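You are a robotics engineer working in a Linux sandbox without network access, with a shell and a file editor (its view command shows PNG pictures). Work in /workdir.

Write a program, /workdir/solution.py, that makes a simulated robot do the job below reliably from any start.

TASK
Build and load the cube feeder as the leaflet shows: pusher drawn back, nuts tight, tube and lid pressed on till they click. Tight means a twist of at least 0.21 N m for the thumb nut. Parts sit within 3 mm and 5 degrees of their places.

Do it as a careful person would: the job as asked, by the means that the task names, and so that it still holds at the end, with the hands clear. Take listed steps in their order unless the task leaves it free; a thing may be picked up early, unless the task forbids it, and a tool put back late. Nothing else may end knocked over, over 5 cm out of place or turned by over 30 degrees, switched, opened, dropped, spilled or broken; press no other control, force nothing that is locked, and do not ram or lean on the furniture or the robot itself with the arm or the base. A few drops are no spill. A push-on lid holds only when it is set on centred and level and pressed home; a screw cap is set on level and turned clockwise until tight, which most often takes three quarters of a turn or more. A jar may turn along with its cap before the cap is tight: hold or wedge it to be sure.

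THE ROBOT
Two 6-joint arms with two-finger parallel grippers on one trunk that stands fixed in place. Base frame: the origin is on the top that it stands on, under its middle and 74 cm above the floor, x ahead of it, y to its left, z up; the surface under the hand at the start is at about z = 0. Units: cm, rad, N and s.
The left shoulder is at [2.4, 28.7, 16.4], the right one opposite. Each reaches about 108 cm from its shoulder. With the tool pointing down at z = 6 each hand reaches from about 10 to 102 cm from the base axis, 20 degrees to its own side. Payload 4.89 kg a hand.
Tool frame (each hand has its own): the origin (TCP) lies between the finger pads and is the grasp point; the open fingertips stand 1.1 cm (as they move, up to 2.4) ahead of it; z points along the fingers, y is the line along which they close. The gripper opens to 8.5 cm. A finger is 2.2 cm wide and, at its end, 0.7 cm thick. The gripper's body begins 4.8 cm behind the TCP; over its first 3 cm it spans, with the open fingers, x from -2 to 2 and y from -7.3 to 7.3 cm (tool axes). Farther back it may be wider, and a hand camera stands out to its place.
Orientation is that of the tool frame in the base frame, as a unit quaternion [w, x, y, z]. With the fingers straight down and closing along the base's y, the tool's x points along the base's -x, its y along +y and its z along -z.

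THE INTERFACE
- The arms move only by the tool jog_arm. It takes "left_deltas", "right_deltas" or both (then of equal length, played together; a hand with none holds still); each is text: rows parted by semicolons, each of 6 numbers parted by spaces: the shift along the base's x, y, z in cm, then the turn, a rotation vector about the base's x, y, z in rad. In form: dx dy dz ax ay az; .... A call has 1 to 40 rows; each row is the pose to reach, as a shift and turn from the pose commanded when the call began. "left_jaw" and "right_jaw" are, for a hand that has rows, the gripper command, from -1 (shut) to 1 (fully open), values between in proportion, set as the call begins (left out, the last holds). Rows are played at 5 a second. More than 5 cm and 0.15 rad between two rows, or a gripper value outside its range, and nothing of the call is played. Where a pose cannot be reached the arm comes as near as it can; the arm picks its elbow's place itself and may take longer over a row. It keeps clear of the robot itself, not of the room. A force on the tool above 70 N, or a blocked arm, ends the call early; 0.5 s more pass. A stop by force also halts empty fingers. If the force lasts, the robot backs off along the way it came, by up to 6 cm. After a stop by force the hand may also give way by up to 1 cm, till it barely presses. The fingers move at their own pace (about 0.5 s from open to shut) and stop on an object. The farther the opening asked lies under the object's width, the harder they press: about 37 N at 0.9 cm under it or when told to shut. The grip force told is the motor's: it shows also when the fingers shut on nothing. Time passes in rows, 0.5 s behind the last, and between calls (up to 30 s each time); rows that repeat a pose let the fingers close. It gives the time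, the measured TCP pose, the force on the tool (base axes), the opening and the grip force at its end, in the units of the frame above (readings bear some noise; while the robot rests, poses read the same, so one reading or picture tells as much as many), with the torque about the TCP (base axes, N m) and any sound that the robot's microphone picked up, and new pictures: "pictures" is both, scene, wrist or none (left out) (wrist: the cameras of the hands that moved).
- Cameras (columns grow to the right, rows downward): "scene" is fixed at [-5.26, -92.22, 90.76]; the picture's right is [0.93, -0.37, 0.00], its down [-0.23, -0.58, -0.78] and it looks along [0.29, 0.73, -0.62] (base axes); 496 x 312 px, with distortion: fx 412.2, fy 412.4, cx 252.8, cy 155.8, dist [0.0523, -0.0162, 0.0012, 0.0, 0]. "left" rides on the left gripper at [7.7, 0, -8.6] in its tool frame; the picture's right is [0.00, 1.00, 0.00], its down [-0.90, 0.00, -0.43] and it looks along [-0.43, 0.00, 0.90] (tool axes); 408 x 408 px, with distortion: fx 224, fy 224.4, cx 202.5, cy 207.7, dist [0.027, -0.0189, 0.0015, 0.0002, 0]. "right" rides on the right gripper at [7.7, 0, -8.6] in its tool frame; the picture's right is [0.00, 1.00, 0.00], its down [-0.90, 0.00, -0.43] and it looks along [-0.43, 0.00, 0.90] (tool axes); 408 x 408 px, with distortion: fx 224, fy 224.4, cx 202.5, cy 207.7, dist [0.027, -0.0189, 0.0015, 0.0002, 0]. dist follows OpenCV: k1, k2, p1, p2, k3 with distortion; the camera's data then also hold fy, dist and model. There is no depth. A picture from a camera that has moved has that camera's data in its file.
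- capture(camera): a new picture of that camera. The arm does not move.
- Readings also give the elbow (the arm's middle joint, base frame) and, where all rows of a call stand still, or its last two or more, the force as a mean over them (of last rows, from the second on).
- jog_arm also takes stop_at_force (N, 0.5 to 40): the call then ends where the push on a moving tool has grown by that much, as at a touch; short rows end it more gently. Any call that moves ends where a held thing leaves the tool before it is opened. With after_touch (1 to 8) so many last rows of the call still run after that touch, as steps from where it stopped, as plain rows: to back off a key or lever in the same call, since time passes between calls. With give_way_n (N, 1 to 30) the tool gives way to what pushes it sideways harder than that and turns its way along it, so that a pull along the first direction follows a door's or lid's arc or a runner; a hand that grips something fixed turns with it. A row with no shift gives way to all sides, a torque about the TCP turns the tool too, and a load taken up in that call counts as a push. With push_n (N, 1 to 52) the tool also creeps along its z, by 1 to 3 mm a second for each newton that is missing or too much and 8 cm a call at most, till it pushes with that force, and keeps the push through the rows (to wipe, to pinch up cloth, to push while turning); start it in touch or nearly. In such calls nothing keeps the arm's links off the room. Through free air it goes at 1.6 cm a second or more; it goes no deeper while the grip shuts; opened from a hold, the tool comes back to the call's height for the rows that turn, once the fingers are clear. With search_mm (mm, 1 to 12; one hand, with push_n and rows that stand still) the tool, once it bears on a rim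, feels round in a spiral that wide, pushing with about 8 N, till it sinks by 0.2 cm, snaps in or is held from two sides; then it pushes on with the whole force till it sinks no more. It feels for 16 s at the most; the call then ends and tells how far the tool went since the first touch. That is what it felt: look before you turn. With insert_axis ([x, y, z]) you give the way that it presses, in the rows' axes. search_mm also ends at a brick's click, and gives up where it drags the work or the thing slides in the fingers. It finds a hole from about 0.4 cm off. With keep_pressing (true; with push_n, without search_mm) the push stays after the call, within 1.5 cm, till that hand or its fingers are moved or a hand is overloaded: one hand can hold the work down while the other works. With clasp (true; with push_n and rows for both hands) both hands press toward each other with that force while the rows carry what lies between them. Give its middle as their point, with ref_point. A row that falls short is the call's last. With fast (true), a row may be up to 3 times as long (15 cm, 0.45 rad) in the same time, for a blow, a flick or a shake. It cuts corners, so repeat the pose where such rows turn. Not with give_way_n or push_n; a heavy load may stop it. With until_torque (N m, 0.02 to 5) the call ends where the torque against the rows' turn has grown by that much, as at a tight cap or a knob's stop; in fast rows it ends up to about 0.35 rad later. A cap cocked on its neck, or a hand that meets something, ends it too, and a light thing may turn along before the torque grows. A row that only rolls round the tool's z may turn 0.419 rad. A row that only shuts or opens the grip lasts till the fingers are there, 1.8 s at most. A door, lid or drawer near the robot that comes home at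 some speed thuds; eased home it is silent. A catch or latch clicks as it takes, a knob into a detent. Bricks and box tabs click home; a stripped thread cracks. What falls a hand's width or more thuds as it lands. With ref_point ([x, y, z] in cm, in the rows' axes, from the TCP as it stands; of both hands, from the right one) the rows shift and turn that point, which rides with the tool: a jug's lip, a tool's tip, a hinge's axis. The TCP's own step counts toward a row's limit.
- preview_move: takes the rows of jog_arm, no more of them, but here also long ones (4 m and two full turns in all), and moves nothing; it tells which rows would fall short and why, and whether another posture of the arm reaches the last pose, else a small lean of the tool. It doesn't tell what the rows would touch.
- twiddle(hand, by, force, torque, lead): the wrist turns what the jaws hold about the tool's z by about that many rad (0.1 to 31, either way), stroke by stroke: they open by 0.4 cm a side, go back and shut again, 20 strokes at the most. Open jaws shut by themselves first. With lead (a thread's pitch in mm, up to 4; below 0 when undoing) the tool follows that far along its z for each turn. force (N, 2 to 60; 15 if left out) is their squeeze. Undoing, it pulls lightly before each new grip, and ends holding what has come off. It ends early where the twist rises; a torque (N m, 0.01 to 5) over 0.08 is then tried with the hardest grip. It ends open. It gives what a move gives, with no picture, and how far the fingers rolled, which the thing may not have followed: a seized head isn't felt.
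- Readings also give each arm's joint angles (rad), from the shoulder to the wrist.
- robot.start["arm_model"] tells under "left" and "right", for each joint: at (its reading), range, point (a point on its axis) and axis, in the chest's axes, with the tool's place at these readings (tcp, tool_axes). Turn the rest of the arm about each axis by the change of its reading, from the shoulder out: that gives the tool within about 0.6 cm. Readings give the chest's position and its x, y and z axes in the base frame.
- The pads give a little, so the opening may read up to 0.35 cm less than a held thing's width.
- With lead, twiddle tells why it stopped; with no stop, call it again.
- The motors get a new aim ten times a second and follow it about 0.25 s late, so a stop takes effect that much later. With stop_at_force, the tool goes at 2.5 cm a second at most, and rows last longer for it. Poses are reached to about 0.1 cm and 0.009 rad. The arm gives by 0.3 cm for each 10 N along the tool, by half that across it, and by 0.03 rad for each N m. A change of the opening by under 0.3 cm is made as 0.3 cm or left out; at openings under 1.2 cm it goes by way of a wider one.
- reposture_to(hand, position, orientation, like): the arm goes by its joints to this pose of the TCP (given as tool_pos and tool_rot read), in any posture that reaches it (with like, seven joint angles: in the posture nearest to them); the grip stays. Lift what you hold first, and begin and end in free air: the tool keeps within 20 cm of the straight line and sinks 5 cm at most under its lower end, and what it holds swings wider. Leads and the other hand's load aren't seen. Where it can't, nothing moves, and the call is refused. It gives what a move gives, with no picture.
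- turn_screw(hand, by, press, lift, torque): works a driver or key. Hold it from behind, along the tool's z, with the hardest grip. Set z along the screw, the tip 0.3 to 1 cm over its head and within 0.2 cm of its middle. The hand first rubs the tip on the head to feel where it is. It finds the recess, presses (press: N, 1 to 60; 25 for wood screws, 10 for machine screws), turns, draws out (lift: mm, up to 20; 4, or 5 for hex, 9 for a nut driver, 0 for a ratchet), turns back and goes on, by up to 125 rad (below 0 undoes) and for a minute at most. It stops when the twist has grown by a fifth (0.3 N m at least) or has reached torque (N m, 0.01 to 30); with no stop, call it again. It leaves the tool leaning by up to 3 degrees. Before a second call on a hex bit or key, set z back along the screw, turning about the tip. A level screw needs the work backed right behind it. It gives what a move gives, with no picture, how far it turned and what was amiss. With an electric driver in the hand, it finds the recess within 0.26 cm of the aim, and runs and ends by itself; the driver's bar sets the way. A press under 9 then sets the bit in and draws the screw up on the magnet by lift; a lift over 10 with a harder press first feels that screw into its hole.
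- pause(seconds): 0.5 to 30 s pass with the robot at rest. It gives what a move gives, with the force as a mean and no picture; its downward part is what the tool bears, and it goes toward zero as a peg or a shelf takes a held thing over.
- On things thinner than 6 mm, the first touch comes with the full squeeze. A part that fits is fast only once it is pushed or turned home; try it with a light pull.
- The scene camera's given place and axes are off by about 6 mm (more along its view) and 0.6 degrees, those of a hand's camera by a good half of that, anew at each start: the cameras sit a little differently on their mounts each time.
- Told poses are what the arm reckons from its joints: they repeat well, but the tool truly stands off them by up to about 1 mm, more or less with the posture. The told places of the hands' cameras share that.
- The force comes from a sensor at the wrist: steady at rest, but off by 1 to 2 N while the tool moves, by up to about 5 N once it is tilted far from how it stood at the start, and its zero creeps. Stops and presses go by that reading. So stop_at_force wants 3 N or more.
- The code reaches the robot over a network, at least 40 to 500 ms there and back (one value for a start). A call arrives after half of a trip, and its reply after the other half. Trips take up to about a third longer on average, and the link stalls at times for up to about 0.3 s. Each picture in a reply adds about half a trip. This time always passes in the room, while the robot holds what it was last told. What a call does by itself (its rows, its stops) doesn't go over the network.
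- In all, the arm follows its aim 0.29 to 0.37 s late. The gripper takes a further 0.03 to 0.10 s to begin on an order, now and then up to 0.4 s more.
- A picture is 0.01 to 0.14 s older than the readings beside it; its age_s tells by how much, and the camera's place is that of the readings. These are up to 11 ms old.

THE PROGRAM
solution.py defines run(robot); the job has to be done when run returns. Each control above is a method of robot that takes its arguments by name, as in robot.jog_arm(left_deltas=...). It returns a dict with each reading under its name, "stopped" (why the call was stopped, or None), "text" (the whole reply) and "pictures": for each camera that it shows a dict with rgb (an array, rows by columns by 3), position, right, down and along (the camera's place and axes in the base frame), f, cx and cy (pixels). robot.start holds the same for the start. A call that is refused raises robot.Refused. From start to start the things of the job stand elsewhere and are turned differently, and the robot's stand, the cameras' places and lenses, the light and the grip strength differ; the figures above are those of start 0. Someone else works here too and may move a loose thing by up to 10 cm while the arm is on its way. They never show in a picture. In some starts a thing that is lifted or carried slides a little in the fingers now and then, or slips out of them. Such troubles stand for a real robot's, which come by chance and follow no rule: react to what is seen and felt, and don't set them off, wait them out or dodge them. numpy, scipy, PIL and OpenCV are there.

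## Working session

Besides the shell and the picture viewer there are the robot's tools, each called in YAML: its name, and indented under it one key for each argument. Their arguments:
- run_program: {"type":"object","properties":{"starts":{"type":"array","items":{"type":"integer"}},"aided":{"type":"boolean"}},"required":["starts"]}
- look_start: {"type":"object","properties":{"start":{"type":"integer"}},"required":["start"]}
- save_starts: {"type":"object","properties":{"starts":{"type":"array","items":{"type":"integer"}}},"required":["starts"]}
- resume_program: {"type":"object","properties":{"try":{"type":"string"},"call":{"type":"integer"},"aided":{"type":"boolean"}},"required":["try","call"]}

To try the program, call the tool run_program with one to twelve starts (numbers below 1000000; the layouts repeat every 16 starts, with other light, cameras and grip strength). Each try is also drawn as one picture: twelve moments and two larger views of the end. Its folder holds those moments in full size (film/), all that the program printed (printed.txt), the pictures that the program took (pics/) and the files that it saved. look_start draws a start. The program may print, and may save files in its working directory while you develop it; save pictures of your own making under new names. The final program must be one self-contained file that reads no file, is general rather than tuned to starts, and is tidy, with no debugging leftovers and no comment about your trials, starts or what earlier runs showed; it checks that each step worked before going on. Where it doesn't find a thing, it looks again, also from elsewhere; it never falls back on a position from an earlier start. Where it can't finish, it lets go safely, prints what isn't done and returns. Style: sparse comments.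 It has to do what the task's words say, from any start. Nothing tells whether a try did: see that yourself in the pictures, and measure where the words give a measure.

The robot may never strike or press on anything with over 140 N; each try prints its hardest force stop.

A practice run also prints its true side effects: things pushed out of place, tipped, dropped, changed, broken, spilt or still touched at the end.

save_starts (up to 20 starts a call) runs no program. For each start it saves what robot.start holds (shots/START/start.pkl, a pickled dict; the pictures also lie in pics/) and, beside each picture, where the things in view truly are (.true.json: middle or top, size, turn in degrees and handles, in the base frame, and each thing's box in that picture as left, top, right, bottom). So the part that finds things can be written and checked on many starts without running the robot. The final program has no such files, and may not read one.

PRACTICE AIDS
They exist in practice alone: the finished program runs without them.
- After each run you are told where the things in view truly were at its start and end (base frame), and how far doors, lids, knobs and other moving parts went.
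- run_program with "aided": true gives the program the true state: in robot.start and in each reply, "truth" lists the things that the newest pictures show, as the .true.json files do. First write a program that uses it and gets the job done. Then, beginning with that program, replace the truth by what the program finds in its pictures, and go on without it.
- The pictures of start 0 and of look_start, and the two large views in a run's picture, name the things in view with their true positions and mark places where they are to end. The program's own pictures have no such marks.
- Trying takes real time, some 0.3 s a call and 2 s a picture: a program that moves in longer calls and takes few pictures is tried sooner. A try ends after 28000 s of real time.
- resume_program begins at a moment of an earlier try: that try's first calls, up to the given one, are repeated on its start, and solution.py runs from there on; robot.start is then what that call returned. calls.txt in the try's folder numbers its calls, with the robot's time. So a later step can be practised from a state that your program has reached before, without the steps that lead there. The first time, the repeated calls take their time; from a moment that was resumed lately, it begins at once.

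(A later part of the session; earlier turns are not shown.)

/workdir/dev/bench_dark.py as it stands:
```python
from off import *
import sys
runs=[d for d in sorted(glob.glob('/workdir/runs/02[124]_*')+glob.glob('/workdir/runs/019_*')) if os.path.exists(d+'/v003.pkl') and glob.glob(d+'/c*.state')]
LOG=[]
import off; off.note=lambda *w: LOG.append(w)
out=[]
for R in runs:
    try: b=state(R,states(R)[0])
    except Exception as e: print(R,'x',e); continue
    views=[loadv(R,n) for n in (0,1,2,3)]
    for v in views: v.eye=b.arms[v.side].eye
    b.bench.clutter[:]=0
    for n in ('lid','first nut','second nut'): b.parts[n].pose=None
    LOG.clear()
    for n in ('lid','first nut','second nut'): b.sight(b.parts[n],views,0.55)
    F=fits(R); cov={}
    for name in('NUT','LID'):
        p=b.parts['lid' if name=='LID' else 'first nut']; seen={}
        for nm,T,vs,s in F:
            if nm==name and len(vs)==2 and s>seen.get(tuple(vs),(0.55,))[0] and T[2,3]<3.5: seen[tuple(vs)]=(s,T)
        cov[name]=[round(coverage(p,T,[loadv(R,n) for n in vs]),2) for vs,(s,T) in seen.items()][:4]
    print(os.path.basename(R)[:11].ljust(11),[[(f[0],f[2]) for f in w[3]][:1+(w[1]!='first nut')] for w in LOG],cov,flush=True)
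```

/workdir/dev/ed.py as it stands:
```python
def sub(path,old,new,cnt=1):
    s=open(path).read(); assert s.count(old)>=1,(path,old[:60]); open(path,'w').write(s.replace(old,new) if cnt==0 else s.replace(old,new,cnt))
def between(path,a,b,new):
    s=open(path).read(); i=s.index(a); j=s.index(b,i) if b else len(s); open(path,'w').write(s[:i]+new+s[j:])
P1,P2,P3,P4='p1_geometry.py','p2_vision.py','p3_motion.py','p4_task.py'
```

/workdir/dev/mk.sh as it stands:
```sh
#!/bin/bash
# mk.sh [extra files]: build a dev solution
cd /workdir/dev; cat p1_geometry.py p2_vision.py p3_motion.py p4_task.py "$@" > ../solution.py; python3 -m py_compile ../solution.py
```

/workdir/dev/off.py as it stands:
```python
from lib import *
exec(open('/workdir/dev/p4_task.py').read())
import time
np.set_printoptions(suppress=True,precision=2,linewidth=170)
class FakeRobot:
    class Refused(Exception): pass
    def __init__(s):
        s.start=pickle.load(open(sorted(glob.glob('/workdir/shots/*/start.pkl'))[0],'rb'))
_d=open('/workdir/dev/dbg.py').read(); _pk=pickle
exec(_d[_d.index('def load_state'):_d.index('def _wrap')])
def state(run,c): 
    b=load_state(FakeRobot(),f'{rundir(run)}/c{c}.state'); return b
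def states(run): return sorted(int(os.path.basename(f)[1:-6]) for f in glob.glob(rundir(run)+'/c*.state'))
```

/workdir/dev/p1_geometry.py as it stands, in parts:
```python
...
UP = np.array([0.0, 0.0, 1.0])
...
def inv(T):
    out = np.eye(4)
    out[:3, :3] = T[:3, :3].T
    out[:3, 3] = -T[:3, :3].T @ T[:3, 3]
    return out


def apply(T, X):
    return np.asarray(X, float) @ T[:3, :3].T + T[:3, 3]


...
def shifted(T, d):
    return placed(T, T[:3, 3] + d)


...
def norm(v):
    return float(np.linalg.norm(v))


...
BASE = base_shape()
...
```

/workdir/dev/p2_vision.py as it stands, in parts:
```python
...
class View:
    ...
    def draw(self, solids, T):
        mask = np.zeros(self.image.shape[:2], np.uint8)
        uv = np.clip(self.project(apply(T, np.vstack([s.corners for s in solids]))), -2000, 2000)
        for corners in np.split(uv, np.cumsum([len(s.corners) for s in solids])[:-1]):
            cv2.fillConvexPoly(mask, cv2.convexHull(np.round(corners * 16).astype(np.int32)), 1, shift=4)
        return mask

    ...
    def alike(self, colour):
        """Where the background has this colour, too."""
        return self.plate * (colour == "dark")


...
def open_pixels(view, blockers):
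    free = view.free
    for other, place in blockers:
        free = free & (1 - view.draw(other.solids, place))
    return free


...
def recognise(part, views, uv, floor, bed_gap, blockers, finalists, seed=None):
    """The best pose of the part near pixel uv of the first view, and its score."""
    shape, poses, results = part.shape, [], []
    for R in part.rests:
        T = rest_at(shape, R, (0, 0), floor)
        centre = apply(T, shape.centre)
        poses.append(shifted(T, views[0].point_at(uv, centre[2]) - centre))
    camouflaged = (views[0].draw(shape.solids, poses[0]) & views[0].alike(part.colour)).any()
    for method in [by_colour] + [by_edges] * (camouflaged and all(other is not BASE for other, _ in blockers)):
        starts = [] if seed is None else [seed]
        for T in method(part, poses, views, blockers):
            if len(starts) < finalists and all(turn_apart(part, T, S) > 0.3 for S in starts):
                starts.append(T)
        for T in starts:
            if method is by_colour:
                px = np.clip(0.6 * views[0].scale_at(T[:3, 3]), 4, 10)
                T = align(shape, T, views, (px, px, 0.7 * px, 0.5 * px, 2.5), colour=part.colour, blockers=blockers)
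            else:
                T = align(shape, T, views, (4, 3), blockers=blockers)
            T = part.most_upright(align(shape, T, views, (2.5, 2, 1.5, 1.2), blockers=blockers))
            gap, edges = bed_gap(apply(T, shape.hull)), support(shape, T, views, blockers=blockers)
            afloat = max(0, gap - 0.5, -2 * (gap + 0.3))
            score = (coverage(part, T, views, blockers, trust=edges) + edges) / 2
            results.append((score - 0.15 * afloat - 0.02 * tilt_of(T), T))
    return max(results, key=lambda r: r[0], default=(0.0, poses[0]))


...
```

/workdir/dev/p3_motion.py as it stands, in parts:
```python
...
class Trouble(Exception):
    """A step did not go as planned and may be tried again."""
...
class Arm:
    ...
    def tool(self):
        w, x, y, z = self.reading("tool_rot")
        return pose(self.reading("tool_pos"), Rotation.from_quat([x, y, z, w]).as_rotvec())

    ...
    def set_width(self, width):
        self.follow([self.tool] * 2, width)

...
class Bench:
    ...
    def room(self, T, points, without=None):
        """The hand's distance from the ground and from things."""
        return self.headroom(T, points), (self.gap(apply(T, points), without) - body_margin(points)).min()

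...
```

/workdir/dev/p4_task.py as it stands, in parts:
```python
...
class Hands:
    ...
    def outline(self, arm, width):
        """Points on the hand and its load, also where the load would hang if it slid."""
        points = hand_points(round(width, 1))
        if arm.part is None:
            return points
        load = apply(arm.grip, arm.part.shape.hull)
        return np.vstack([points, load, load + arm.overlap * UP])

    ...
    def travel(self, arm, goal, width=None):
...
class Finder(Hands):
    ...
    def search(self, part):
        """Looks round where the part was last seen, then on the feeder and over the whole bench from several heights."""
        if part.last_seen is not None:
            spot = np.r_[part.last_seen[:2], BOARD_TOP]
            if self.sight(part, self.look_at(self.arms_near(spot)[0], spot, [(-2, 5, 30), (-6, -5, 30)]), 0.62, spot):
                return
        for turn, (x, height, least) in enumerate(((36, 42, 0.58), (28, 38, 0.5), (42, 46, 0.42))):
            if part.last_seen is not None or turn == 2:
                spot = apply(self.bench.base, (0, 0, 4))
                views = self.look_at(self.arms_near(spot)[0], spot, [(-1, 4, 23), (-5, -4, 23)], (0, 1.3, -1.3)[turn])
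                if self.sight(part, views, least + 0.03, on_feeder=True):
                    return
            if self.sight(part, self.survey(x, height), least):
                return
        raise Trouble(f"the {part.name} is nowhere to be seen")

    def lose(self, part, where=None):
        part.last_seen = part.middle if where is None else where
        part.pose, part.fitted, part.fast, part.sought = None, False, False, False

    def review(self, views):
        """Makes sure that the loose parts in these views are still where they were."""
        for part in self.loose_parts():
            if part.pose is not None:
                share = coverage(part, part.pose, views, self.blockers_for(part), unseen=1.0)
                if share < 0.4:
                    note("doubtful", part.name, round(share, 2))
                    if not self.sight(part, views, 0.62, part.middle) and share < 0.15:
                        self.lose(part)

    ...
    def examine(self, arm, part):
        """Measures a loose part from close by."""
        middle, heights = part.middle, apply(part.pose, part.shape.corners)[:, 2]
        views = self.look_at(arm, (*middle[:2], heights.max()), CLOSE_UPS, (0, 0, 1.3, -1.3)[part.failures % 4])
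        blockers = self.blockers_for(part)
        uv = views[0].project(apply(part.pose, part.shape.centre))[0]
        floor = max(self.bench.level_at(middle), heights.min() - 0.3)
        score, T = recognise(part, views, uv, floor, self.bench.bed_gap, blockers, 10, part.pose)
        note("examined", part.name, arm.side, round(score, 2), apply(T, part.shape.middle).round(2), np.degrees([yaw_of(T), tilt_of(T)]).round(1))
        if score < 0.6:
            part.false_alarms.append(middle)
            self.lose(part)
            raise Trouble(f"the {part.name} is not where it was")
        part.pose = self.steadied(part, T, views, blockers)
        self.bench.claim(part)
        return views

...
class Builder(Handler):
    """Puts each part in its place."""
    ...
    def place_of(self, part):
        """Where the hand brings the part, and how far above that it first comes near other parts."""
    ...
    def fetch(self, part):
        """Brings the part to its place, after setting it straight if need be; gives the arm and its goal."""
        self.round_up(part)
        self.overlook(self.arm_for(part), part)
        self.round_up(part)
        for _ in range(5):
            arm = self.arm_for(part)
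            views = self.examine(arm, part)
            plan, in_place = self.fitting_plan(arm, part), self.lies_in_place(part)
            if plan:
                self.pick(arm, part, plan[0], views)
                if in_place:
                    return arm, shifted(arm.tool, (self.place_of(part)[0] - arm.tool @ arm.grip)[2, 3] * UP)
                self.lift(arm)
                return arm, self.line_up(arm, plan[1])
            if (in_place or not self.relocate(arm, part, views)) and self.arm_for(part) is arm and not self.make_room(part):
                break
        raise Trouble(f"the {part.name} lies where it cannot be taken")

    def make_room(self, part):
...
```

```bash
cd /workdir/dev; python3 - <<'E'
from ed import *
sub(P4,'least + 0.03, on_feeder=True','least + 0.1, on_feeder=True')
sub(P4,'''        raise Trouble(f"the {part.name} lies where it cannot be taken")
''','''        self.doubt(part)
        raise Trouble(f"the {part.name} lies where it cannot be taken")
''')
sub(P4,'''            part.false_alarms.append(middle)
            self.lose(part)
''','''            self.doubt(part)
''')
sub(P4,'''    def review(self''','''    def doubt(self, part):
        part.false_alarms.append(part.middle)
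        self.lose(part)

    def review(self''')
E
cd ../runs; for f in */log.txt; do grep -B3 "jog_arm stopped.*held thing left" $f | awk -v f=$f '/gripped|in hand/{g=$0} /held thing/{sub(/stopped in /,""); sub(/\(.* hand\): the held thing left the tool; the commanded pose is now the measured one/,""); print substr(f,1,11), substr(g,1,45), "||", $0}'; done | cut -c1-170; grep -l "has slid" */log.txt; ls -d */ | wc -l
```

```text
021_start2/ [c42 v17 95s] gripped pusher 2.81 26.7 [ 0.   || [c44 v17 101s]    > jog_arm row 19   [27.58 -1.65 15.57] [ 0.4  0.4 -0.6]
021_start2/ [c61 v23 130s] gripped pusher 6.99 26.8 [ 0.4 || [c63 v23 135s]    > jog_arm row 16   [39.75  4.97  8.49] [ 0.4 -0.1 -4.6]
021_start9/ [c105 v35 224s] gripped first nut 2.88 38.8 [ || [c107 v35 229s]    > jog_arm row 14   [42.2  -0.04 10.42] [0.6 0.1 0.6]
022_start12 [c98 v34 204s] gripped lid 4.68 30.6 [ 1.1 -2 || [c100 v34 207s]    > jog_arm row 7   [ 32.48 -22.96   7.44] [ 1.2 -1.  -1.2]
022_start6/ [c196 v64 404s] gripped bridge 4.21 28.7 [-0. || [c198 v64 408s]    > jog_arm row 6   [31.05 13.39 11.54] [-0.7 -0.1 -0.3]
022_start9/ [c202 v62 443s] gripped bridge 4.2 38.5 [0.9  || [c203 v62 444s]    > jog_arm row 3   [32.98 15.    6.93] [ 1.   0.3 -0.3]
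022_start9/ [c220 v68 470s] gripped bridge 4.2 38.6 [1.1  || [c222 v68 473s]    > jog_arm row 5   [34.1   8.09 12.39] [ 1.1  0.5 -0.4]
025_start36 [c42 v17 106s] gripped pusher 2.81 34.7 [ 0.2 || [c44 v17 110s]    > jog_arm row 10   [37.89  2.94 13.52] [ 0.2  0.  -0.1]
025_start36 [c125 v41 237s] gripped first nut 2.89 34.9 [ || [c127 v41 241s]    > jog_arm row 8   [34.88 -1.43 12.31] [0.3 0.6 0.3]
018_start4/log.txt
018_start7/log.txt
019_start11/log.txt
55
```

```bash
cd /workdir/dev; cat > x2.py <<'E'

_DROPPED=set(); _old_line_up=Builder.line_up; _RNG=[]
def _line_up(self,arm,symmetry):
    part=arm.part
    if not _RNG: _RNG.append(np.random.default_rng(int(abs(self.bench.base[0,3])*1000)))
    rng=_RNG[0]
    if part.name not in _DROPPED:
        _DROPPED.add(part.name)
        if rng.random()<0.7:
            place,entry=self.place_of(part)
            goal=shifted(place@symmetry,(entry+max(arm.overlap+0.3,1.3))*UP)@inv(arm.grip)
            d=arm.tool[:2,3]-goal[:2,3]; d*=rng.uniform(0.5,7)/norm(d)
            goal=shifted(goal,(*d,0))
            while min(self.bench.room(goal,self.outline(arm,arm.width+1),part))<0.8: goal=shifted(goal,0.5*UP)
            self.travel(arm,goal)
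            arm.set_width(arm.width+1.0)
            raise Trouble(f'test drop {part.name} '+str(apply(inv(self.bench.base),(goal@arm.grip)[:3,3]).round(1)))
    return _old_line_up(self,arm,symmetry)
Builder.line_up=_line_up
MOST_FAILURES=5
E
./mk.sh dbg.py x2.py
```

```text
(no output)
```

run_program:
  starts: [0,12,14,2]

```text
start 0: the program crashed; ended at 77 s after 31 calls; force stops 0; side effects: none; picture: runs/026_start0/film.png
truly, at the start (base frame, cm): feeder base middle [37.6, -0.9, 3.8], turned -92.0 degrees; pusher middle [35.8, 15.8, 3.7], turned 96.0 degrees; bridge plate middle [26.9, 4.2, 2.1], turned -175.0 degrees; test cube middle [53.2, -26.0, 1.3], turned 178.0 degrees; test cube middle [45.4, -21.3, 2.5], turned 41.0 degrees; test cube middle [24.8, -16.1, 2.5], turned 78.0 degrees; thumb nut middle [27.5, 15.7, 2.0], turned -2.0 degrees; thumb nut middle [26.8, 22.3, 2.0], turned 45.0 degrees; cube tube middle [48.9, -3.5, 4.5], turned -125.0 degrees; tube lid middle [30.5, -26.4, 2.5], turned -29.0 degrees; feeder leaflet middle [63.1, 2.7, 13.3], turned -90.0 degrees; feeder kit board middle [37.6, -0.9, 0.6], turned -92.0 degrees; blue plug middle [54.2, 37.7, 0.7], turned -15.0 degrees; blue plug middle [50.8, 37.7, 0.7], turned -176.0 degrees; green plug middle [47.2, 37.7, 0.7], turned -5.0 degrees; green plug middle [43.8, 37.7, 0.7], turned -64.0 degrees
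truly, at the end (base frame, cm): feeder base middle [37.6, -0.9, 3.8], turned -92.0 degrees; pusher middle [35.8, 15.8, 3.7], turned 96.0 degrees; bridge plate middle [26.9, 4.2, 2.1], turned -175.0 degrees; test cube middle [53.2, -26.0, 1.3], turned 178.0 degrees; test cube middle [45.4, -21.3, 2.5], turned 41.0 degrees; test cube middle [24.8, -16.1, 2.5], turned 78.0 degrees; cube tube middle [48.9, -3.5, 4.5], turned -125.0 degrees; tube lid middle [30.5, -26.4, 2.5], turned -29.0 degrees; feeder kit board middle [37.6, -0.9, 0.6], turned -92.0 degrees; feeder leaflet middle [63.1, 2.7, 13.3], turned -90.0 degrees; green t-shirt middle [34.0, -54.3, 2.5], its own corners (two of the hem, then the upper outer ends) [[37.8, -55.8, 0.2], [33.7, -50.9, 3.9], [31.8, -43.6, 1.8], [39.2, -64.8, 0.1]], the middle of its top edge [22.1, -49.0, 0.5], 23% lying open
Traceback (most recent call last):
  File "solution.py", line 2118, in run
    builder.build()
    ~~~~~~~~~~~~~^^
  File "solution.py", line 2088, in build
    if all(self.attempt(self.take_stock) for _ in range(3)):
       ~~~^^^^^^^^^^^^^^^^^^^^^^^^^^^^^^^^^^^^^^^^^^^^^^^^^
  File "solution.py", line 2088, in <genexpr>
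    if all(self.attempt(self.take_stock) for _ in range(3)):
           ~~~~~~~~~~~~^^^^^^^^^^^^^^^^^
  File "solution.py", line 2080, in attempt
    step(*arguments)
    ~~~~^^^^^^^^^^^^
  File "solution.py", line 1467, in take_stock
    self.sight(part, views, 0.55)
    ~~~~~~~~~~^^^^^^^^^^^^^^^^^^^
  File "solution.py", line 1502, in sight
    score, T = recognise(part, [view] + others[:1], uv, floor, bench.bed_gap, shown, finalists)
               ~~~~~~~~~^^^^^^^^^^^^^^^^^^^^^^^^^^^^^^^^^^^^^^^^^^^^^^^^^^^^^^^^^^^^^^^^^^^^^^^
  File "solution.py", line 626, in recognise
    for method in [by_colour] + [by_edges] * (camouflaged and all(other is not BASE for other, _ in blockers)):
                                ~~~~~~~~~~~^~~~~~~~~~~~~~~~~~~~~~~~~~~~~~~~~~~~~~~~~~~~~~~~~~~~~~~~~~~~~~~~~~~
TypeError: can't multiply sequence by non-int of type 'numpy.bool'

start 12: the program crashed; ended at 60 s after 31 calls; force stops 0; side effects: none; picture: runs/026_start12/film.png
truly, at the start (base frame, cm): feeder base middle [40.2, -2.0, 3.8], turned 146.0 degrees; pusher middle [45.3, 22.2, 3.7], turned 123.0 degrees; bridge plate middle [27.1, 27.7, 2.1], turned -118.0 degrees; test cube middle [20.1, -12.8, 1.3], turned -139.0 degrees; test cube middle [41.7, -20.0, 2.5], turned 111.0 degrees; test cube middle [24.7, -3.9, 2.5], turned -77.0 degrees; thumb nut middle [26.9, 7.8, 2.0], turned 13.0 degrees; thumb nut middle [44.9, 13.7, 2.0], turned -167.0 degrees; cube tube middle [47.3, -15.5, 4.5], turned 160.0 degrees; tube lid middle [35.6, -26.0, 2.5], turned 18.0 degrees; feeder leaflet middle [62.4, 0.7, 13.3], turned -89.0 degrees; blue plug middle [54.2, 37.7, 0.7], turned -15.0 degrees; blue plug middle [50.8, 37.7, 0.7], turned -176.0 degrees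; green plug middle [47.2, 37.7, 0.7], turned -5.0 degrees; green plug middle [43.8, 37.7, 0.7], turned -64.0 degrees; white plug middle [40.2, 37.7, 0.7], turned -5.0 degrees
truly, at the end (base frame, cm): feeder base middle [40.2, -2.0, 3.8], turned 146.0 degrees; pusher middle [45.3, 22.2, 3.7], turned 123.0 degrees; bridge plate middle [27.1, 27.7, 2.1], turned -118.0 degrees; test cube middle [20.1, -12.8, 1.3], turned -139.0 degrees; test cube middle [41.7, -20.0, 2.5], turned 111.0 degrees; test cube middle [24.7, -3.9, 2.5], turned -77.0 degrees; thumb nut middle [26.9, 7.8, 2.0], turned 13.0 degrees; thumb nut middle [44.9, 13.7, 2.0], turned -167.0 degrees; cube tube middle [47.3, -15.5, 4.5], turned 160.0 degrees; tube lid middle [35.6, -26.0, 2.5], turned 18.0 degrees; feeder kit board middle [37.0, 0.0, 0.6], turned -90.0 degrees; feeder leaflet middle [62.4, 0.7, 13.3], turned -89.0 degrees; green t-shirt middle [34.0, -54.3, 2.5], its own corners (two of the hem, then the upper outer ends) [[37.8, -55.8, 0.2], [33.7, -50.9, 3.9], [31.8, -43.6, 1.8], [39.2, -64.8, 0.1]], the middle of its top edge [22.1, -49.0, 0.5], 23% lying open; white plug middle [36.8, 37.7, 0.7], turned -64.0 degrees; white plug middle [40.2, 37.7, 0.7], turned -5.0 degrees; red plug middle [33.2, 37.7, 0.7], turned -4.0 degrees
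Traceback (most recent call last):
  File "solution.py", line 2118, in run
    builder.build()
    ~~~~~~~~~~~~~^^
  File "solution.py", line 2088, in build
    if all(self.attempt(self.take_stock) for _ in range(3)):
       ~~~^^^^^^^^^^^^^^^^^^^^^^^^^^^^^^^^^^^^^^^^^^^^^^^^^
  File "solution.py", line 2088, in <genexpr>
    if all(self.attempt(self.take_stock) for _ in range(3)):
           ~~~~~~~~~~~~^^^^^^^^^^^^^^^^^
  File "solution.py", line 2080, in attempt
    step(*arguments)
    ~~~~^^^^^^^^^^^^
  File "solution.py", line 1467, in take_stock
    self.sight(part, views, 0.55)
    ~~~~~~~~~~^^^^^^^^^^^^^^^^^^^
  File "solution.py", line 1502, in sight
    score, T = recognise(part, [view] + others[:1], uv, floor, bench.bed_gap, shown, finalists)
               ~~~~~~~~~^^^^^^^^^^^^^^^^^^^^^^^^^^^^^^^^^^^^^^^^^^^^^^^^^^^^^^^^^^^^^^^^^^^^^^^
  File "solution.py", line 626, in recognise
    for method in [by_colour] + [by_edges] * (camouflaged and all(other is not BASE for other, _ in blockers)):
                                ~~~~~~~~~~~^~~~~~~~~~~~~~~~~~~~~~~~~~~~~~~~~~~~~~~~~~~~~~~~~~~~~~~~~~~~~~~~~~~
TypeError: can't multiply sequence by non-int of type 'numpy.bool'

start 14: the program crashed; ended at 61 s after 31 calls; force stops 0; side effects: none; picture: runs/026_start14/film.png
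truly, at the start (base frame, cm): feeder base middle [38.3, -0.9, 3.8], turned 141.0 degrees; pusher middle [40.3, 14.4, 3.7], turned -158.0 degrees; bridge plate middle [26.8, 21.6, 2.1], turned 82.0 degrees; test cube middle [43.2, -28.6, 2.5], turned 25.0 degrees; test cube middle [33.9, -16.1, 2.5], turned -84.0 degrees; test cube middle [27.8, -34.2, 1.3], turned 38.0 degrees; thumb nut middle [24.4, -1.0, 2.0], turned -168.0 degrees; thumb nut middle [23.8, 6.5, 2.0], turned -77.0 degrees; cube tube middle [41.7, -14.6, 4.5], turned -106.0 degrees; tube lid middle [25.5, -25.2, 2.5], turned -119.0 degrees; blue plug middle [54.2, 32.7, 0.7], turned -15.0 degrees; feeder leaflet middle [60.4, -6.1, 13.3], turned -88.0 degrees; blue plug middle [50.8, 32.7, 0.7], turned -176.0 degrees; green plug middle [47.2, 32.7, 0.7], turned -5.0 degrees; green plug middle [43.8, 32.7, 0.7], turned -64.0 degrees; white plug middle [40.2, 32.7, 0.7], turned -5.0 degrees
truly, at the end (base frame, cm): feeder base middle [38.3, -0.9, 3.8], turned 141.0 degrees; pusher middle [40.3, 14.4, 3.7], turned -158.0 degrees; bridge plate middle [26.8, 21.6, 2.1], turned 82.0 degrees; test cube middle [43.2, -28.6, 2.5], turned 25.0 degrees; test cube middle [33.9, -16.1, 2.5], turned -84.0 degrees; test cube middle [27.8, -34.2, 1.3], turned 38.0 degrees; thumb nut middle [24.4, -1.0, 2.0], turned -168.0 degrees; thumb nut middle [23.8, 6.5, 2.0], turned -77.0 degrees; cube tube middle [41.7, -14.6, 4.5], turned -106.0 degrees; tube lid middle [25.5, -25.2, 2.5], turned -119.0 degrees; feeder kit board middle [34.2, -2.4, 0.6], turned -89.0 degrees; feeder leaflet middle [60.4, -6.1, 13.3], turned -88.0 degrees; green t-shirt middle [34.0, -59.3, 2.5], its own corners (two of the hem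, then the upper outer ends) [[37.8, -60.8, 0.2], [33.7, -55.9, 3.9], [31.8, -48.6, 1.8], [39.2, -69.8, 0.1]], the middle of its top edge [22.1, -54.0, 0.5], 23% lying open; red plug middle [33.2, 32.7, 0.7], turned -4.0 degrees; red plug middle [29.8, 32.7, 0.7], turned -84.0 degrees
Traceback (most recent call last):
  File "solution.py", line 2118, in run
    builder.build()
    ~~~~~~~~~~~~~^^
  File "solution.py", line 2088, in build
    if all(self.attempt(self.take_stock) for _ in range(3)):
       ~~~^^^^^^^^^^^^^^^^^^^^^^^^^^^^^^^^^^^^^^^^^^^^^^^^^
  File "solution.py", line 2088, in <genexpr>
    if all(self.attempt(self.take_stock) for _ in range(3)):
           ~~~~~~~~~~~~^^^^^^^^^^^^^^^^^
  File "solution.py", line 2080, in attempt
    step(*arguments)
    ~~~~^^^^^^^^^^^^
  File "solution.py", line 1467, in take_stock
    self.sight(part, views, 0.55)
    ~~~~~~~~~~^^^^^^^^^^^^^^^^^^^
  File "solution.py", line 1502, in sight
    score, T = recognise(part, [view] + others[:1], uv, floor, bench.bed_gap, shown, finalists)
               ~~~~~~~~~^^^^^^^^^^^^^^^^^^^^^^^^^^^^^^^^^^^^^^^^^^^^^^^^^^^^^^^^^^^^^^^^^^^^^^^
  File "solution.py", line 626, in recognise
    for method in [by_colour] + [by_edges] * (camouflaged and all(other is not BASE for other, _ in blockers)):
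                                ~~~~~~~~~~~^~~~~~~~~~~~~~~~~~~~~~~~~~~~~~~~~~~~~~~~~~~~~~~~~~~~~~~~~~~~~~~~~~~
TypeError: can't multiply sequence by non-int of type 'numpy.bool'

start 2: the program crashed; ended at 62 s after 31 calls; force stops 0; side effects: none; picture: runs/026_start2/film.png
truly, at the start (base frame, cm): feeder base middle [28.7, -5.6, 3.8], turned 26.0 degrees; pusher middle [44.4, 22.1, 3.7], turned -37.0 degrees; bridge plate middle [26.4, 18.2, 2.1], turned 23.0 degrees; test cube middle [47.9, -30.5, 2.5], turned -106.0 degrees; test cube middle [38.4, -20.5, 2.5], turned -61.0 degrees; test cube middle [40.7, -28.7, 2.5], turned 106.0 degrees; thumb nut middle [40.7, 15.1, 2.0], turned -73.0 degrees; thumb nut middle [34.8, 12.5, 2.0], turned -64.0 degrees; cube tube middle [46.8, -8.3, 4.5], turned -3.0 degrees; tube lid middle [23.5, -19.5, 2.2], turned 138.0 degrees; blue plug middle [50.8, 32.7, 0.7], turned -176.0 degrees; blue plug middle [54.2, 32.7, 0.7], turned -15.0 degrees; green plug middle [47.2, 32.7, 0.7], turned -5.0 degrees; green plug middle [43.7, 32.7, 0.7], turned -64.0 degrees; white plug middle [40.2, 32.7, 0.7], turned -5.0 degrees; white plug middle [36.7, 32.7, 0.7], turned -64.0 degrees
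truly, at the end (base frame, cm): feeder base middle [28.7, -5.6, 3.8], turned 26.0 degrees; pusher middle [44.4, 22.1, 3.7], turned -37.0 degrees; bridge plate middle [26.4, 18.2, 2.1], turned 23.0 degrees; test cube middle [47.9, -30.5, 2.5], turned -106.0 degrees; test cube middle [38.4, -20.5, 2.5], turned -61.0 degrees; test cube middle [40.7, -28.7, 2.5], turned 106.0 degrees; thumb nut middle [40.7, 15.1, 2.0], turned -73.0 degrees; cube tube middle [46.8, -8.3, 4.5], turned -3.0 degrees; tube lid middle [23.5, -19.5, 2.2], turned 138.0 degrees; feeder kit board middle [37.0, -5.8, 0.6], turned -87.0 degrees; green t-shirt middle [34.0, -59.3, 2.5], its own corners (two of the hem, then the upper outer ends) [[37.8, -60.8, 0.2], [33.8, -55.9, 3.9], [31.8, -48.6, 1.8], [39.2, -69.8, 0.1]], the middle of its top edge [22.1, -54.0, 0.5], 23% lying open; feeder leaflet middle [63.0, -5.0, 13.3], turned -90.0 degrees; yellow plug middle [26.2, 32.7, 0.7], turned -42.0 degrees; yellow plug middle [22.7, 32.7, 0.7], turned -11.0 degrees
Traceback (most recent call last):
  File "solution.py", line 2118, in run
    builder.build()
    ~~~~~~~~~~~~~^^
  File "solution.py", line 2088, in build
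    if all(self.attempt(self.take_stock) for _ in range(3)):
       ~~~^^^^^^^^^^^^^^^^^^^^^^^^^^^^^^^^^^^^^^^^^^^^^^^^^
  File "solution.py", line 2088, in <genexpr>
    if all(self.attempt(self.take_stock) for _ in range(3)):
           ~~~~~~~~~~~~^^^^^^^^^^^^^^^^^
  File "solution.py", line 2080, in attempt
    step(*arguments)
    ~~~~^^^^^^^^^^^^
  File "solution.py", line 1467, in take_stock
    self.sight(part, views, 0.55)
    ~~~~~~~~~~^^^^^^^^^^^^^^^^^^^
  File "solution.py", line 1502, in sight
    score, T = recognise(part, [view] + others[:1], uv, floor, bench.bed_gap, shown, finalists)
               ~~~~~~~~~^^^^^^^^^^^^^^^^^^^^^^^^^^^^^^^^^^^^^^^^^^^^^^^^^^^^^^^^^^^^^^^^^^^^^^^
  File "solution.py", line 626, in recognise
    for method in [by_colour] + [by_edges] * (camouflaged and all(other is not BASE for other, _ in blockers)):
                                ~~~~~~~~~~~^~~~~~~~~~~~~~~~~~~~~~~~~~~~~~~~~~~~~~~~~~~~~~~~~~~~~~~~~~~~~~~~~~~
TypeError: can't multiply sequence by non-int of type 'numpy.bool'
```

```bash
cd /workdir/dev; python3 - <<'E'
from ed import *
sub(P2,'''    camouflaged = (views[0].draw(shape.solids, poses[0]) & views[0].alike(part.colour)).any()
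    for method in [by_colour] + [by_edges] * (camouflaged and all(other is not BASE for other, _ in blockers)):
''','''    unknown = views[0].alike(part.colour) & open_pixels(views[0], blockers)
    camouflaged = (views[0].draw(shape.solids, poses[0]) & unknown).sum() > 10
    for method in (by_colour, by_edges) if camouflaged else (by_colour,):
''')
E
sed -i "s/^runs=.*/runs=sorted(glob.glob('\/workdir\/runs\/025_*'))/" bench_dark.py; time python3 bench_dark.py | cut -c1-200; ./mk.sh dbg.py x2.py
```

```text
025_start32 [[(0.81, 5), (0.37, 81)], [(0.87, 6)], [(0.86, 4)]] {'NUT': [0.86, 0.87], 'LID': [0.92]}
025_start35 [[(0.77, 20), (0.64, 7)], [(0.89, 8)], [(0.78, 25), (0.19, 82)]] {'NUT': [0.88, 0.86, 0.88], 'LID': [0.88, 0.9, 0.94]}
025_start36 [[(0.77, 14), (0.76, 14)], [(0.83, 3)], [(0.68, 55), (0.51, 124)]] {'NUT': [0.88, 0.39, 0.34, 0.39], 'LID': []}
025_start37 [[(0.76, 16), (0.31, 79)], [(0.83, 11)], [(0.7, 90), (0.28, 82)]] {'NUT': [0.87, 0.82, 0.9, 0.91], 'LID': [0.93, 0.93]}
025_start38 [[(0.83, 0), (0.3, 94)], [(0.85, 3)], [(0.65, 65), (0.35, 53)]] {'NUT': [0.86, 0.83, 0.87], 'LID': [0.91]}
025_start45 [[(0.85, 1), (0.36, 130)], [(0.84, 3)], [(0.81, 16)]] {'NUT': [0.89, 0.78], 'LID': [0.95]}
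real	0m32.804s
user	0m32.806s
sys	0m0.165s
```

run_program:
  starts: [0,12,14,2]

```text
start 0: the program ran to its end; ended at 1269 s after 426 calls; force stops 0; side effects: none; picture: runs/027_start0/film.png
truly, at the start (base frame, cm): feeder base middle [37.6, -0.9, 3.8], turned -92.0 degrees; pusher middle [35.8, 15.8, 3.7], turned 96.0 degrees; bridge plate middle [26.9, 4.2, 2.1], turned -175.0 degrees; test cube middle [53.2, -26.0, 1.3], turned 178.0 degrees; test cube middle [45.4, -21.3, 2.5], turned 41.0 degrees; test cube middle [24.8, -16.1, 2.5], turned 78.0 degrees; thumb nut middle [27.5, 15.7, 2.0], turned -2.0 degrees; thumb nut middle [26.8, 22.3, 2.0], turned 45.0 degrees; cube tube middle [48.9, -3.5, 4.5], turned -125.0 degrees; tube lid middle [30.5, -26.4, 2.5], turned -29.0 degrees; feeder leaflet middle [63.1, 2.7, 13.3], turned -90.0 degrees; feeder kit board middle [37.6, -0.9, 0.6], turned -92.0 degrees; blue plug middle [54.2, 37.7, 0.7], turned -15.0 degrees; blue plug middle [50.8, 37.7, 0.7], turned -176.0 degrees; green plug middle [47.2, 37.7, 0.7], turned -5.0 degrees; green plug middle [43.8, 37.7, 0.7], turned -64.0 degrees
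truly, at the end (base frame, cm): feeder base middle [37.5, -0.9, 3.8], turned -93.0 degrees; pusher middle [37.6, 3.0, 4.7], turned -93.0 degrees; bridge plate middle [37.4, -2.1, 5.8], turned -93.0 degrees; test cube middle [53.2, -26.0, 1.3], turned 178.0 degrees; test cube middle [45.4, -21.3, 2.5], turned 41.0 degrees; test cube middle [24.8, -16.1, 2.5], turned 78.0 degrees; thumb nut middle [33.5, -1.9, 6.5], turned 159.0 degrees; thumb nut middle [41.4, -2.3, 6.4], turned 43.0 degrees; cube tube middle [48.8, -3.5, 4.5], turned -125.0 degrees; tube lid middle [30.4, -26.4, 2.5], turned -29.0 degrees; green t-shirt middle [34.0, -54.3, 2.5], its own corners (two of the hem, then the upper outer ends) [[37.8, -55.8, 0.2], [33.7, -50.9, 3.9], [31.8, -43.6, 1.8], [39.2, -64.8, 0.1]], the middle of its top edge [22.1, -49.0, 0.5], 23% lying open; white lead middle [38.5, 49.4, 0.2]; green lead middle [45.5, 49.4, 0.2]; blue lead middle [52.5, 49.5, 0.2]
[c51] test drop pusher [-5.6 -0.6  7.4]
[c110] test drop bridge [-1.5 -5.1  7. ]
[c174] test drop first nut [-4.   0.6  7.5]
[c246] test drop second nut [-5.1 -6.5  6.5]
[c272] the second nut is not on its stud
[c313] the second nut is not on its stud
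Not done: second nut, tube, red cube, yellow cube, green cube, lid. Stopped because the second nut is not on its stud.

start 12: the program ran to its end; ended at 813 s after 443 calls; force stops 0; side effects: none; picture: runs/027_start12/film.png
truly, at the start (base frame, cm): feeder base middle [40.2, -2.0, 3.8], turned 146.0 degrees; pusher middle [45.3, 22.2, 3.7], turned 123.0 degrees; bridge plate middle [27.1, 27.7, 2.1], turned -118.0 degrees; test cube middle [20.1, -12.8, 1.3], turned -139.0 degrees; test cube middle [41.7, -20.0, 2.5], turned 111.0 degrees; test cube middle [24.7, -3.9, 2.5], turned -77.0 degrees; thumb nut middle [26.9, 7.8, 2.0], turned 13.0 degrees; thumb nut middle [44.9, 13.7, 2.0], turned -167.0 degrees; cube tube middle [47.3, -15.5, 4.5], turned 160.0 degrees; tube lid middle [35.6, -26.0, 2.5], turned 18.0 degrees; feeder leaflet middle [62.4, 0.7, 13.3], turned -89.0 degrees; blue plug middle [54.2, 37.7, 0.7], turned -15.0 degrees; blue plug middle [50.8, 37.7, 0.7], turned -176.0 degrees; green plug middle [47.2, 37.7, 0.7], turned -5.0 degrees; green plug middle [43.8, 37.7, 0.7], turned -64.0 degrees; white plug middle [40.2, 37.7, 0.7], turned -5.0 degrees
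truly, at the end (base frame, cm): feeder base middle [40.2, -1.9, 3.8], turned 146.0 degrees; pusher middle [43.4, -4.0, 4.7], turned 146.0 degrees; bridge plate middle [39.2, -1.3, 5.8], turned -34.0 degrees; test cube middle [39.2, -1.3, 3.5], turned -3.0 degrees; test cube middle [40.0, -7.0, 3.5], turned 59.0 degrees; test cube middle [24.7, -3.9, 2.5], turned -77.0 degrees; thumb nut middle [36.9, -4.5, 6.4], turned -49.0 degrees; thumb nut middle [41.4, 2.1, 6.4], turned 161.0 degrees; cube tube middle [39.2, -1.3, 9.0], turned 145.0 degrees; tube lid middle [35.6, -26.0, 2.5], turned 18.0 degrees; green t-shirt middle [34.0, -54.3, 2.5], its own corners (two of the hem, then the upper outer ends) [[37.8, -55.8, 0.2], [33.7, -50.9, 3.9], [31.8, -43.6, 1.8], [39.2, -64.8, 0.1]], the middle of its top edge [22.1, -49.0, 0.5], 23% lying open; white plug middle [40.2, 37.7, 0.7], turned -5.0 degrees; white plug middle [36.8, 37.7, 0.7], turned -64.0 degrees; green plug middle [43.8, 37.7, 0.7], turned -64.0 degrees; white lead middle [38.5, 49.4, 0.2]; green lead middle [45.5, 49.4, 0.2]
[c74] test drop bridge [ 6.4 -3.4  6.6]
[c93] the left arm was stopped: stopped in row 7 (left hand): the held thing left the tool; the commanded pose is no
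[c105] the bridge is not where it was
[c321] test drop yellow cube [-2.8  4.5 12.4]
[c327] the yellow cube is not in the tube
[c338] the yellow cube lies where it cannot be taken
[c349] the yellow cube lies where it cannot be taken
Not done: yellow cube, green cube, lid. Stopped because the yellow cube lies where it cannot be taken.

start 14: the program ran to its end; ended at 1252 s after 671 calls; force stops 0; side effects: none; picture: runs/027_start14/film.png
truly, at the start (base frame, cm): feeder base middle [38.3, -0.9, 3.8], turned 141.0 degrees; pusher middle [40.3, 14.4, 3.7], turned -158.0 degrees; bridge plate middle [26.8, 21.6, 2.1], turned 82.0 degrees; test cube middle [43.2, -28.6, 2.5], turned 25.0 degrees; test cube middle [33.9, -16.1, 2.5], turned -84.0 degrees; test cube middle [27.8, -34.2, 1.3], turned 38.0 degrees; thumb nut middle [24.4, -1.0, 2.0], turned -168.0 degrees; thumb nut middle [23.8, 6.5, 2.0], turned -77.0 degrees; cube tube middle [41.7, -14.6, 4.5], turned -106.0 degrees; tube lid middle [25.5, -25.2, 2.5], turned -119.0 degrees; blue plug middle [54.2, 32.7, 0.7], turned -15.0 degrees; feeder leaflet middle [60.4, -6.1, 13.3], turned -88.0 degrees; blue plug middle [50.8, 32.7, 0.7], turned -176.0 degrees; green plug middle [47.2, 32.7, 0.7], turned -5.0 degrees; green plug middle [43.8, 32.7, 0.7], turned -64.0 degrees; white plug middle [40.2, 32.7, 0.7], turned -5.0 degrees
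truly, at the end (base frame, cm): feeder base middle [38.1, -0.8, 3.8], turned 142.0 degrees; pusher middle [41.1, -3.3, 4.7], turned 142.0 degrees; bridge plate middle [37.2, -0.1, 5.8], turned 142.0 degrees; test cube middle [37.2, -0.2, 6.0], turned 49.0 degrees; test cube middle [37.2, -0.3, 8.4], turned 140.0 degrees; thumb nut middle [39.6, 3.0, 6.4], turned -172.0 degrees; thumb nut middle [34.7, -3.3, 6.4], turned -25.0 degrees; cube tube middle [37.2, -0.1, 9.0], turned 141.0 degrees; tube lid middle [37.2, -0.1, 12.8], turned 51.0 degrees; green t-shirt middle [34.0, -59.3, 2.5], its own corners (two of the hem, then the upper outer ends) [[37.8, -60.8, 0.2], [33.7, -55.9, 3.9], [31.8, -48.6, 1.8], [39.2, -69.8, 0.1]], the middle of its top edge [22.1, -54.0, 0.5], 23% lying open; red plug middle [33.2, 32.7, 0.7], turned -4.0 degrees; red plug middle [29.8, 32.7, 0.7], turned -84.0 degrees
[c45] test drop pusher [ 1.1 -5.3  9.9]
[c109] test drop bridge [ 4.6 -1.6  7. ]
[c169] test drop first nut [7.6 3.8 6.5]
[c239] test drop second nut [ 2.  -2.9  7.5]
[c340] test drop tube [-4.   3.6  8.2]
[c406] test drop red cube [-2.7  3.3 12.9]
[c412] the red cube is not in the tube
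[c475] test drop yellow cube [-1.1  4.5 12.9]
[c481] the yellow cube is not in the tube
[c540] test drop green cube [ 0.8  0.6 12.9]
[c546] the green cube is not in the tube
[c609] test drop lid [ 0.4  3.6 12.9]
[c633] the lid did not go in
The feeder is built and loaded.

start 2: the program ran to its end; ended at 943 s after 464 calls; force stops 0; side effects: none; picture: runs/027_start2/film.png
truly, at the start (base frame, cm): feeder base middle [28.7, -5.6, 3.8], turned 26.0 degrees; pusher middle [44.4, 22.1, 3.7], turned -37.0 degrees; bridge plate middle [26.4, 18.2, 2.1], turned 23.0 degrees; test cube middle [47.9, -30.5, 2.5], turned -106.0 degrees; test cube middle [38.4, -20.5, 2.5], turned -61.0 degrees; test cube middle [40.7, -28.7, 2.5], turned 106.0 degrees; thumb nut middle [40.7, 15.1, 2.0], turned -73.0 degrees; thumb nut middle [34.8, 12.5, 2.0], turned -64.0 degrees; cube tube middle [46.8, -8.3, 4.5], turned -3.0 degrees; tube lid middle [23.5, -19.5, 2.2], turned 138.0 degrees; blue plug middle [50.8, 32.7, 0.7], turned -176.0 degrees; blue plug middle [54.2, 32.7, 0.7], turned -15.0 degrees; green plug middle [47.2, 32.7, 0.7], turned -5.0 degrees; green plug middle [43.7, 32.7, 0.7], turned -64.0 degrees; white plug middle [40.2, 32.7, 0.7], turned -5.0 degrees; white plug middle [36.7, 32.7, 0.7], turned -64.0 degrees
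truly, at the end (base frame, cm): feeder base middle [28.7, -5.6, 3.8], turned 27.0 degrees; pusher middle [25.3, -7.4, 4.7], turned 27.0 degrees; bridge plate middle [29.7, -5.1, 5.8], turned 27.0 degrees; test cube middle [29.8, -5.4, 13.1], turned -118.0 degrees; test cube middle [38.4, -20.5, 2.5], turned -61.0 degrees; test cube middle [40.7, -28.7, 2.5], turned 106.0 degrees; thumb nut middle [31.6, -8.6, 6.4], turned 9.0 degrees; thumb nut middle [28.0, -1.5, 6.4], turned -134.0 degrees; cube tube middle [29.7, -5.1, 9.0], turned 116.0 degrees; tube lid middle [23.5, -19.5, 2.2], turned 138.0 degrees; white lead middle [38.5, 44.5, 0.2]; green lead middle [45.5, 44.5, 0.2]; red lead middle [31.5, 44.5, 0.2]; white plug middle [40.2, 32.7, 0.7], turned -5.0 degrees; white plug middle [36.7, 32.7, 0.7], turned -64.0 degrees; green plug middle [43.7, 32.7, 0.7], turned -64.0 degrees
[c45] test drop pusher [-0.8  1.6  9.9]
[c97] test drop bridge [2.2 2.9 7.1]
[c213] test drop second nut [ 3.  -2.4  7.5]
[c300] test drop tube [ 4.  -2.1  8.7]
[c368] test drop red cube [ 1.4 -1.4 12.9]
[c370] the right arm was stopped: stopped in row 3 (right hand): the held thing left the tool; the commanded pose is 
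[c375] the red cube is not in the tube
[c390] the red cube lies where it cannot be taken
[c419] the red cube lies where it cannot be taken
Not done: red cube, yellow cube, green cube, lid. Stopped because the red cube lies where it cannot be taken.
```

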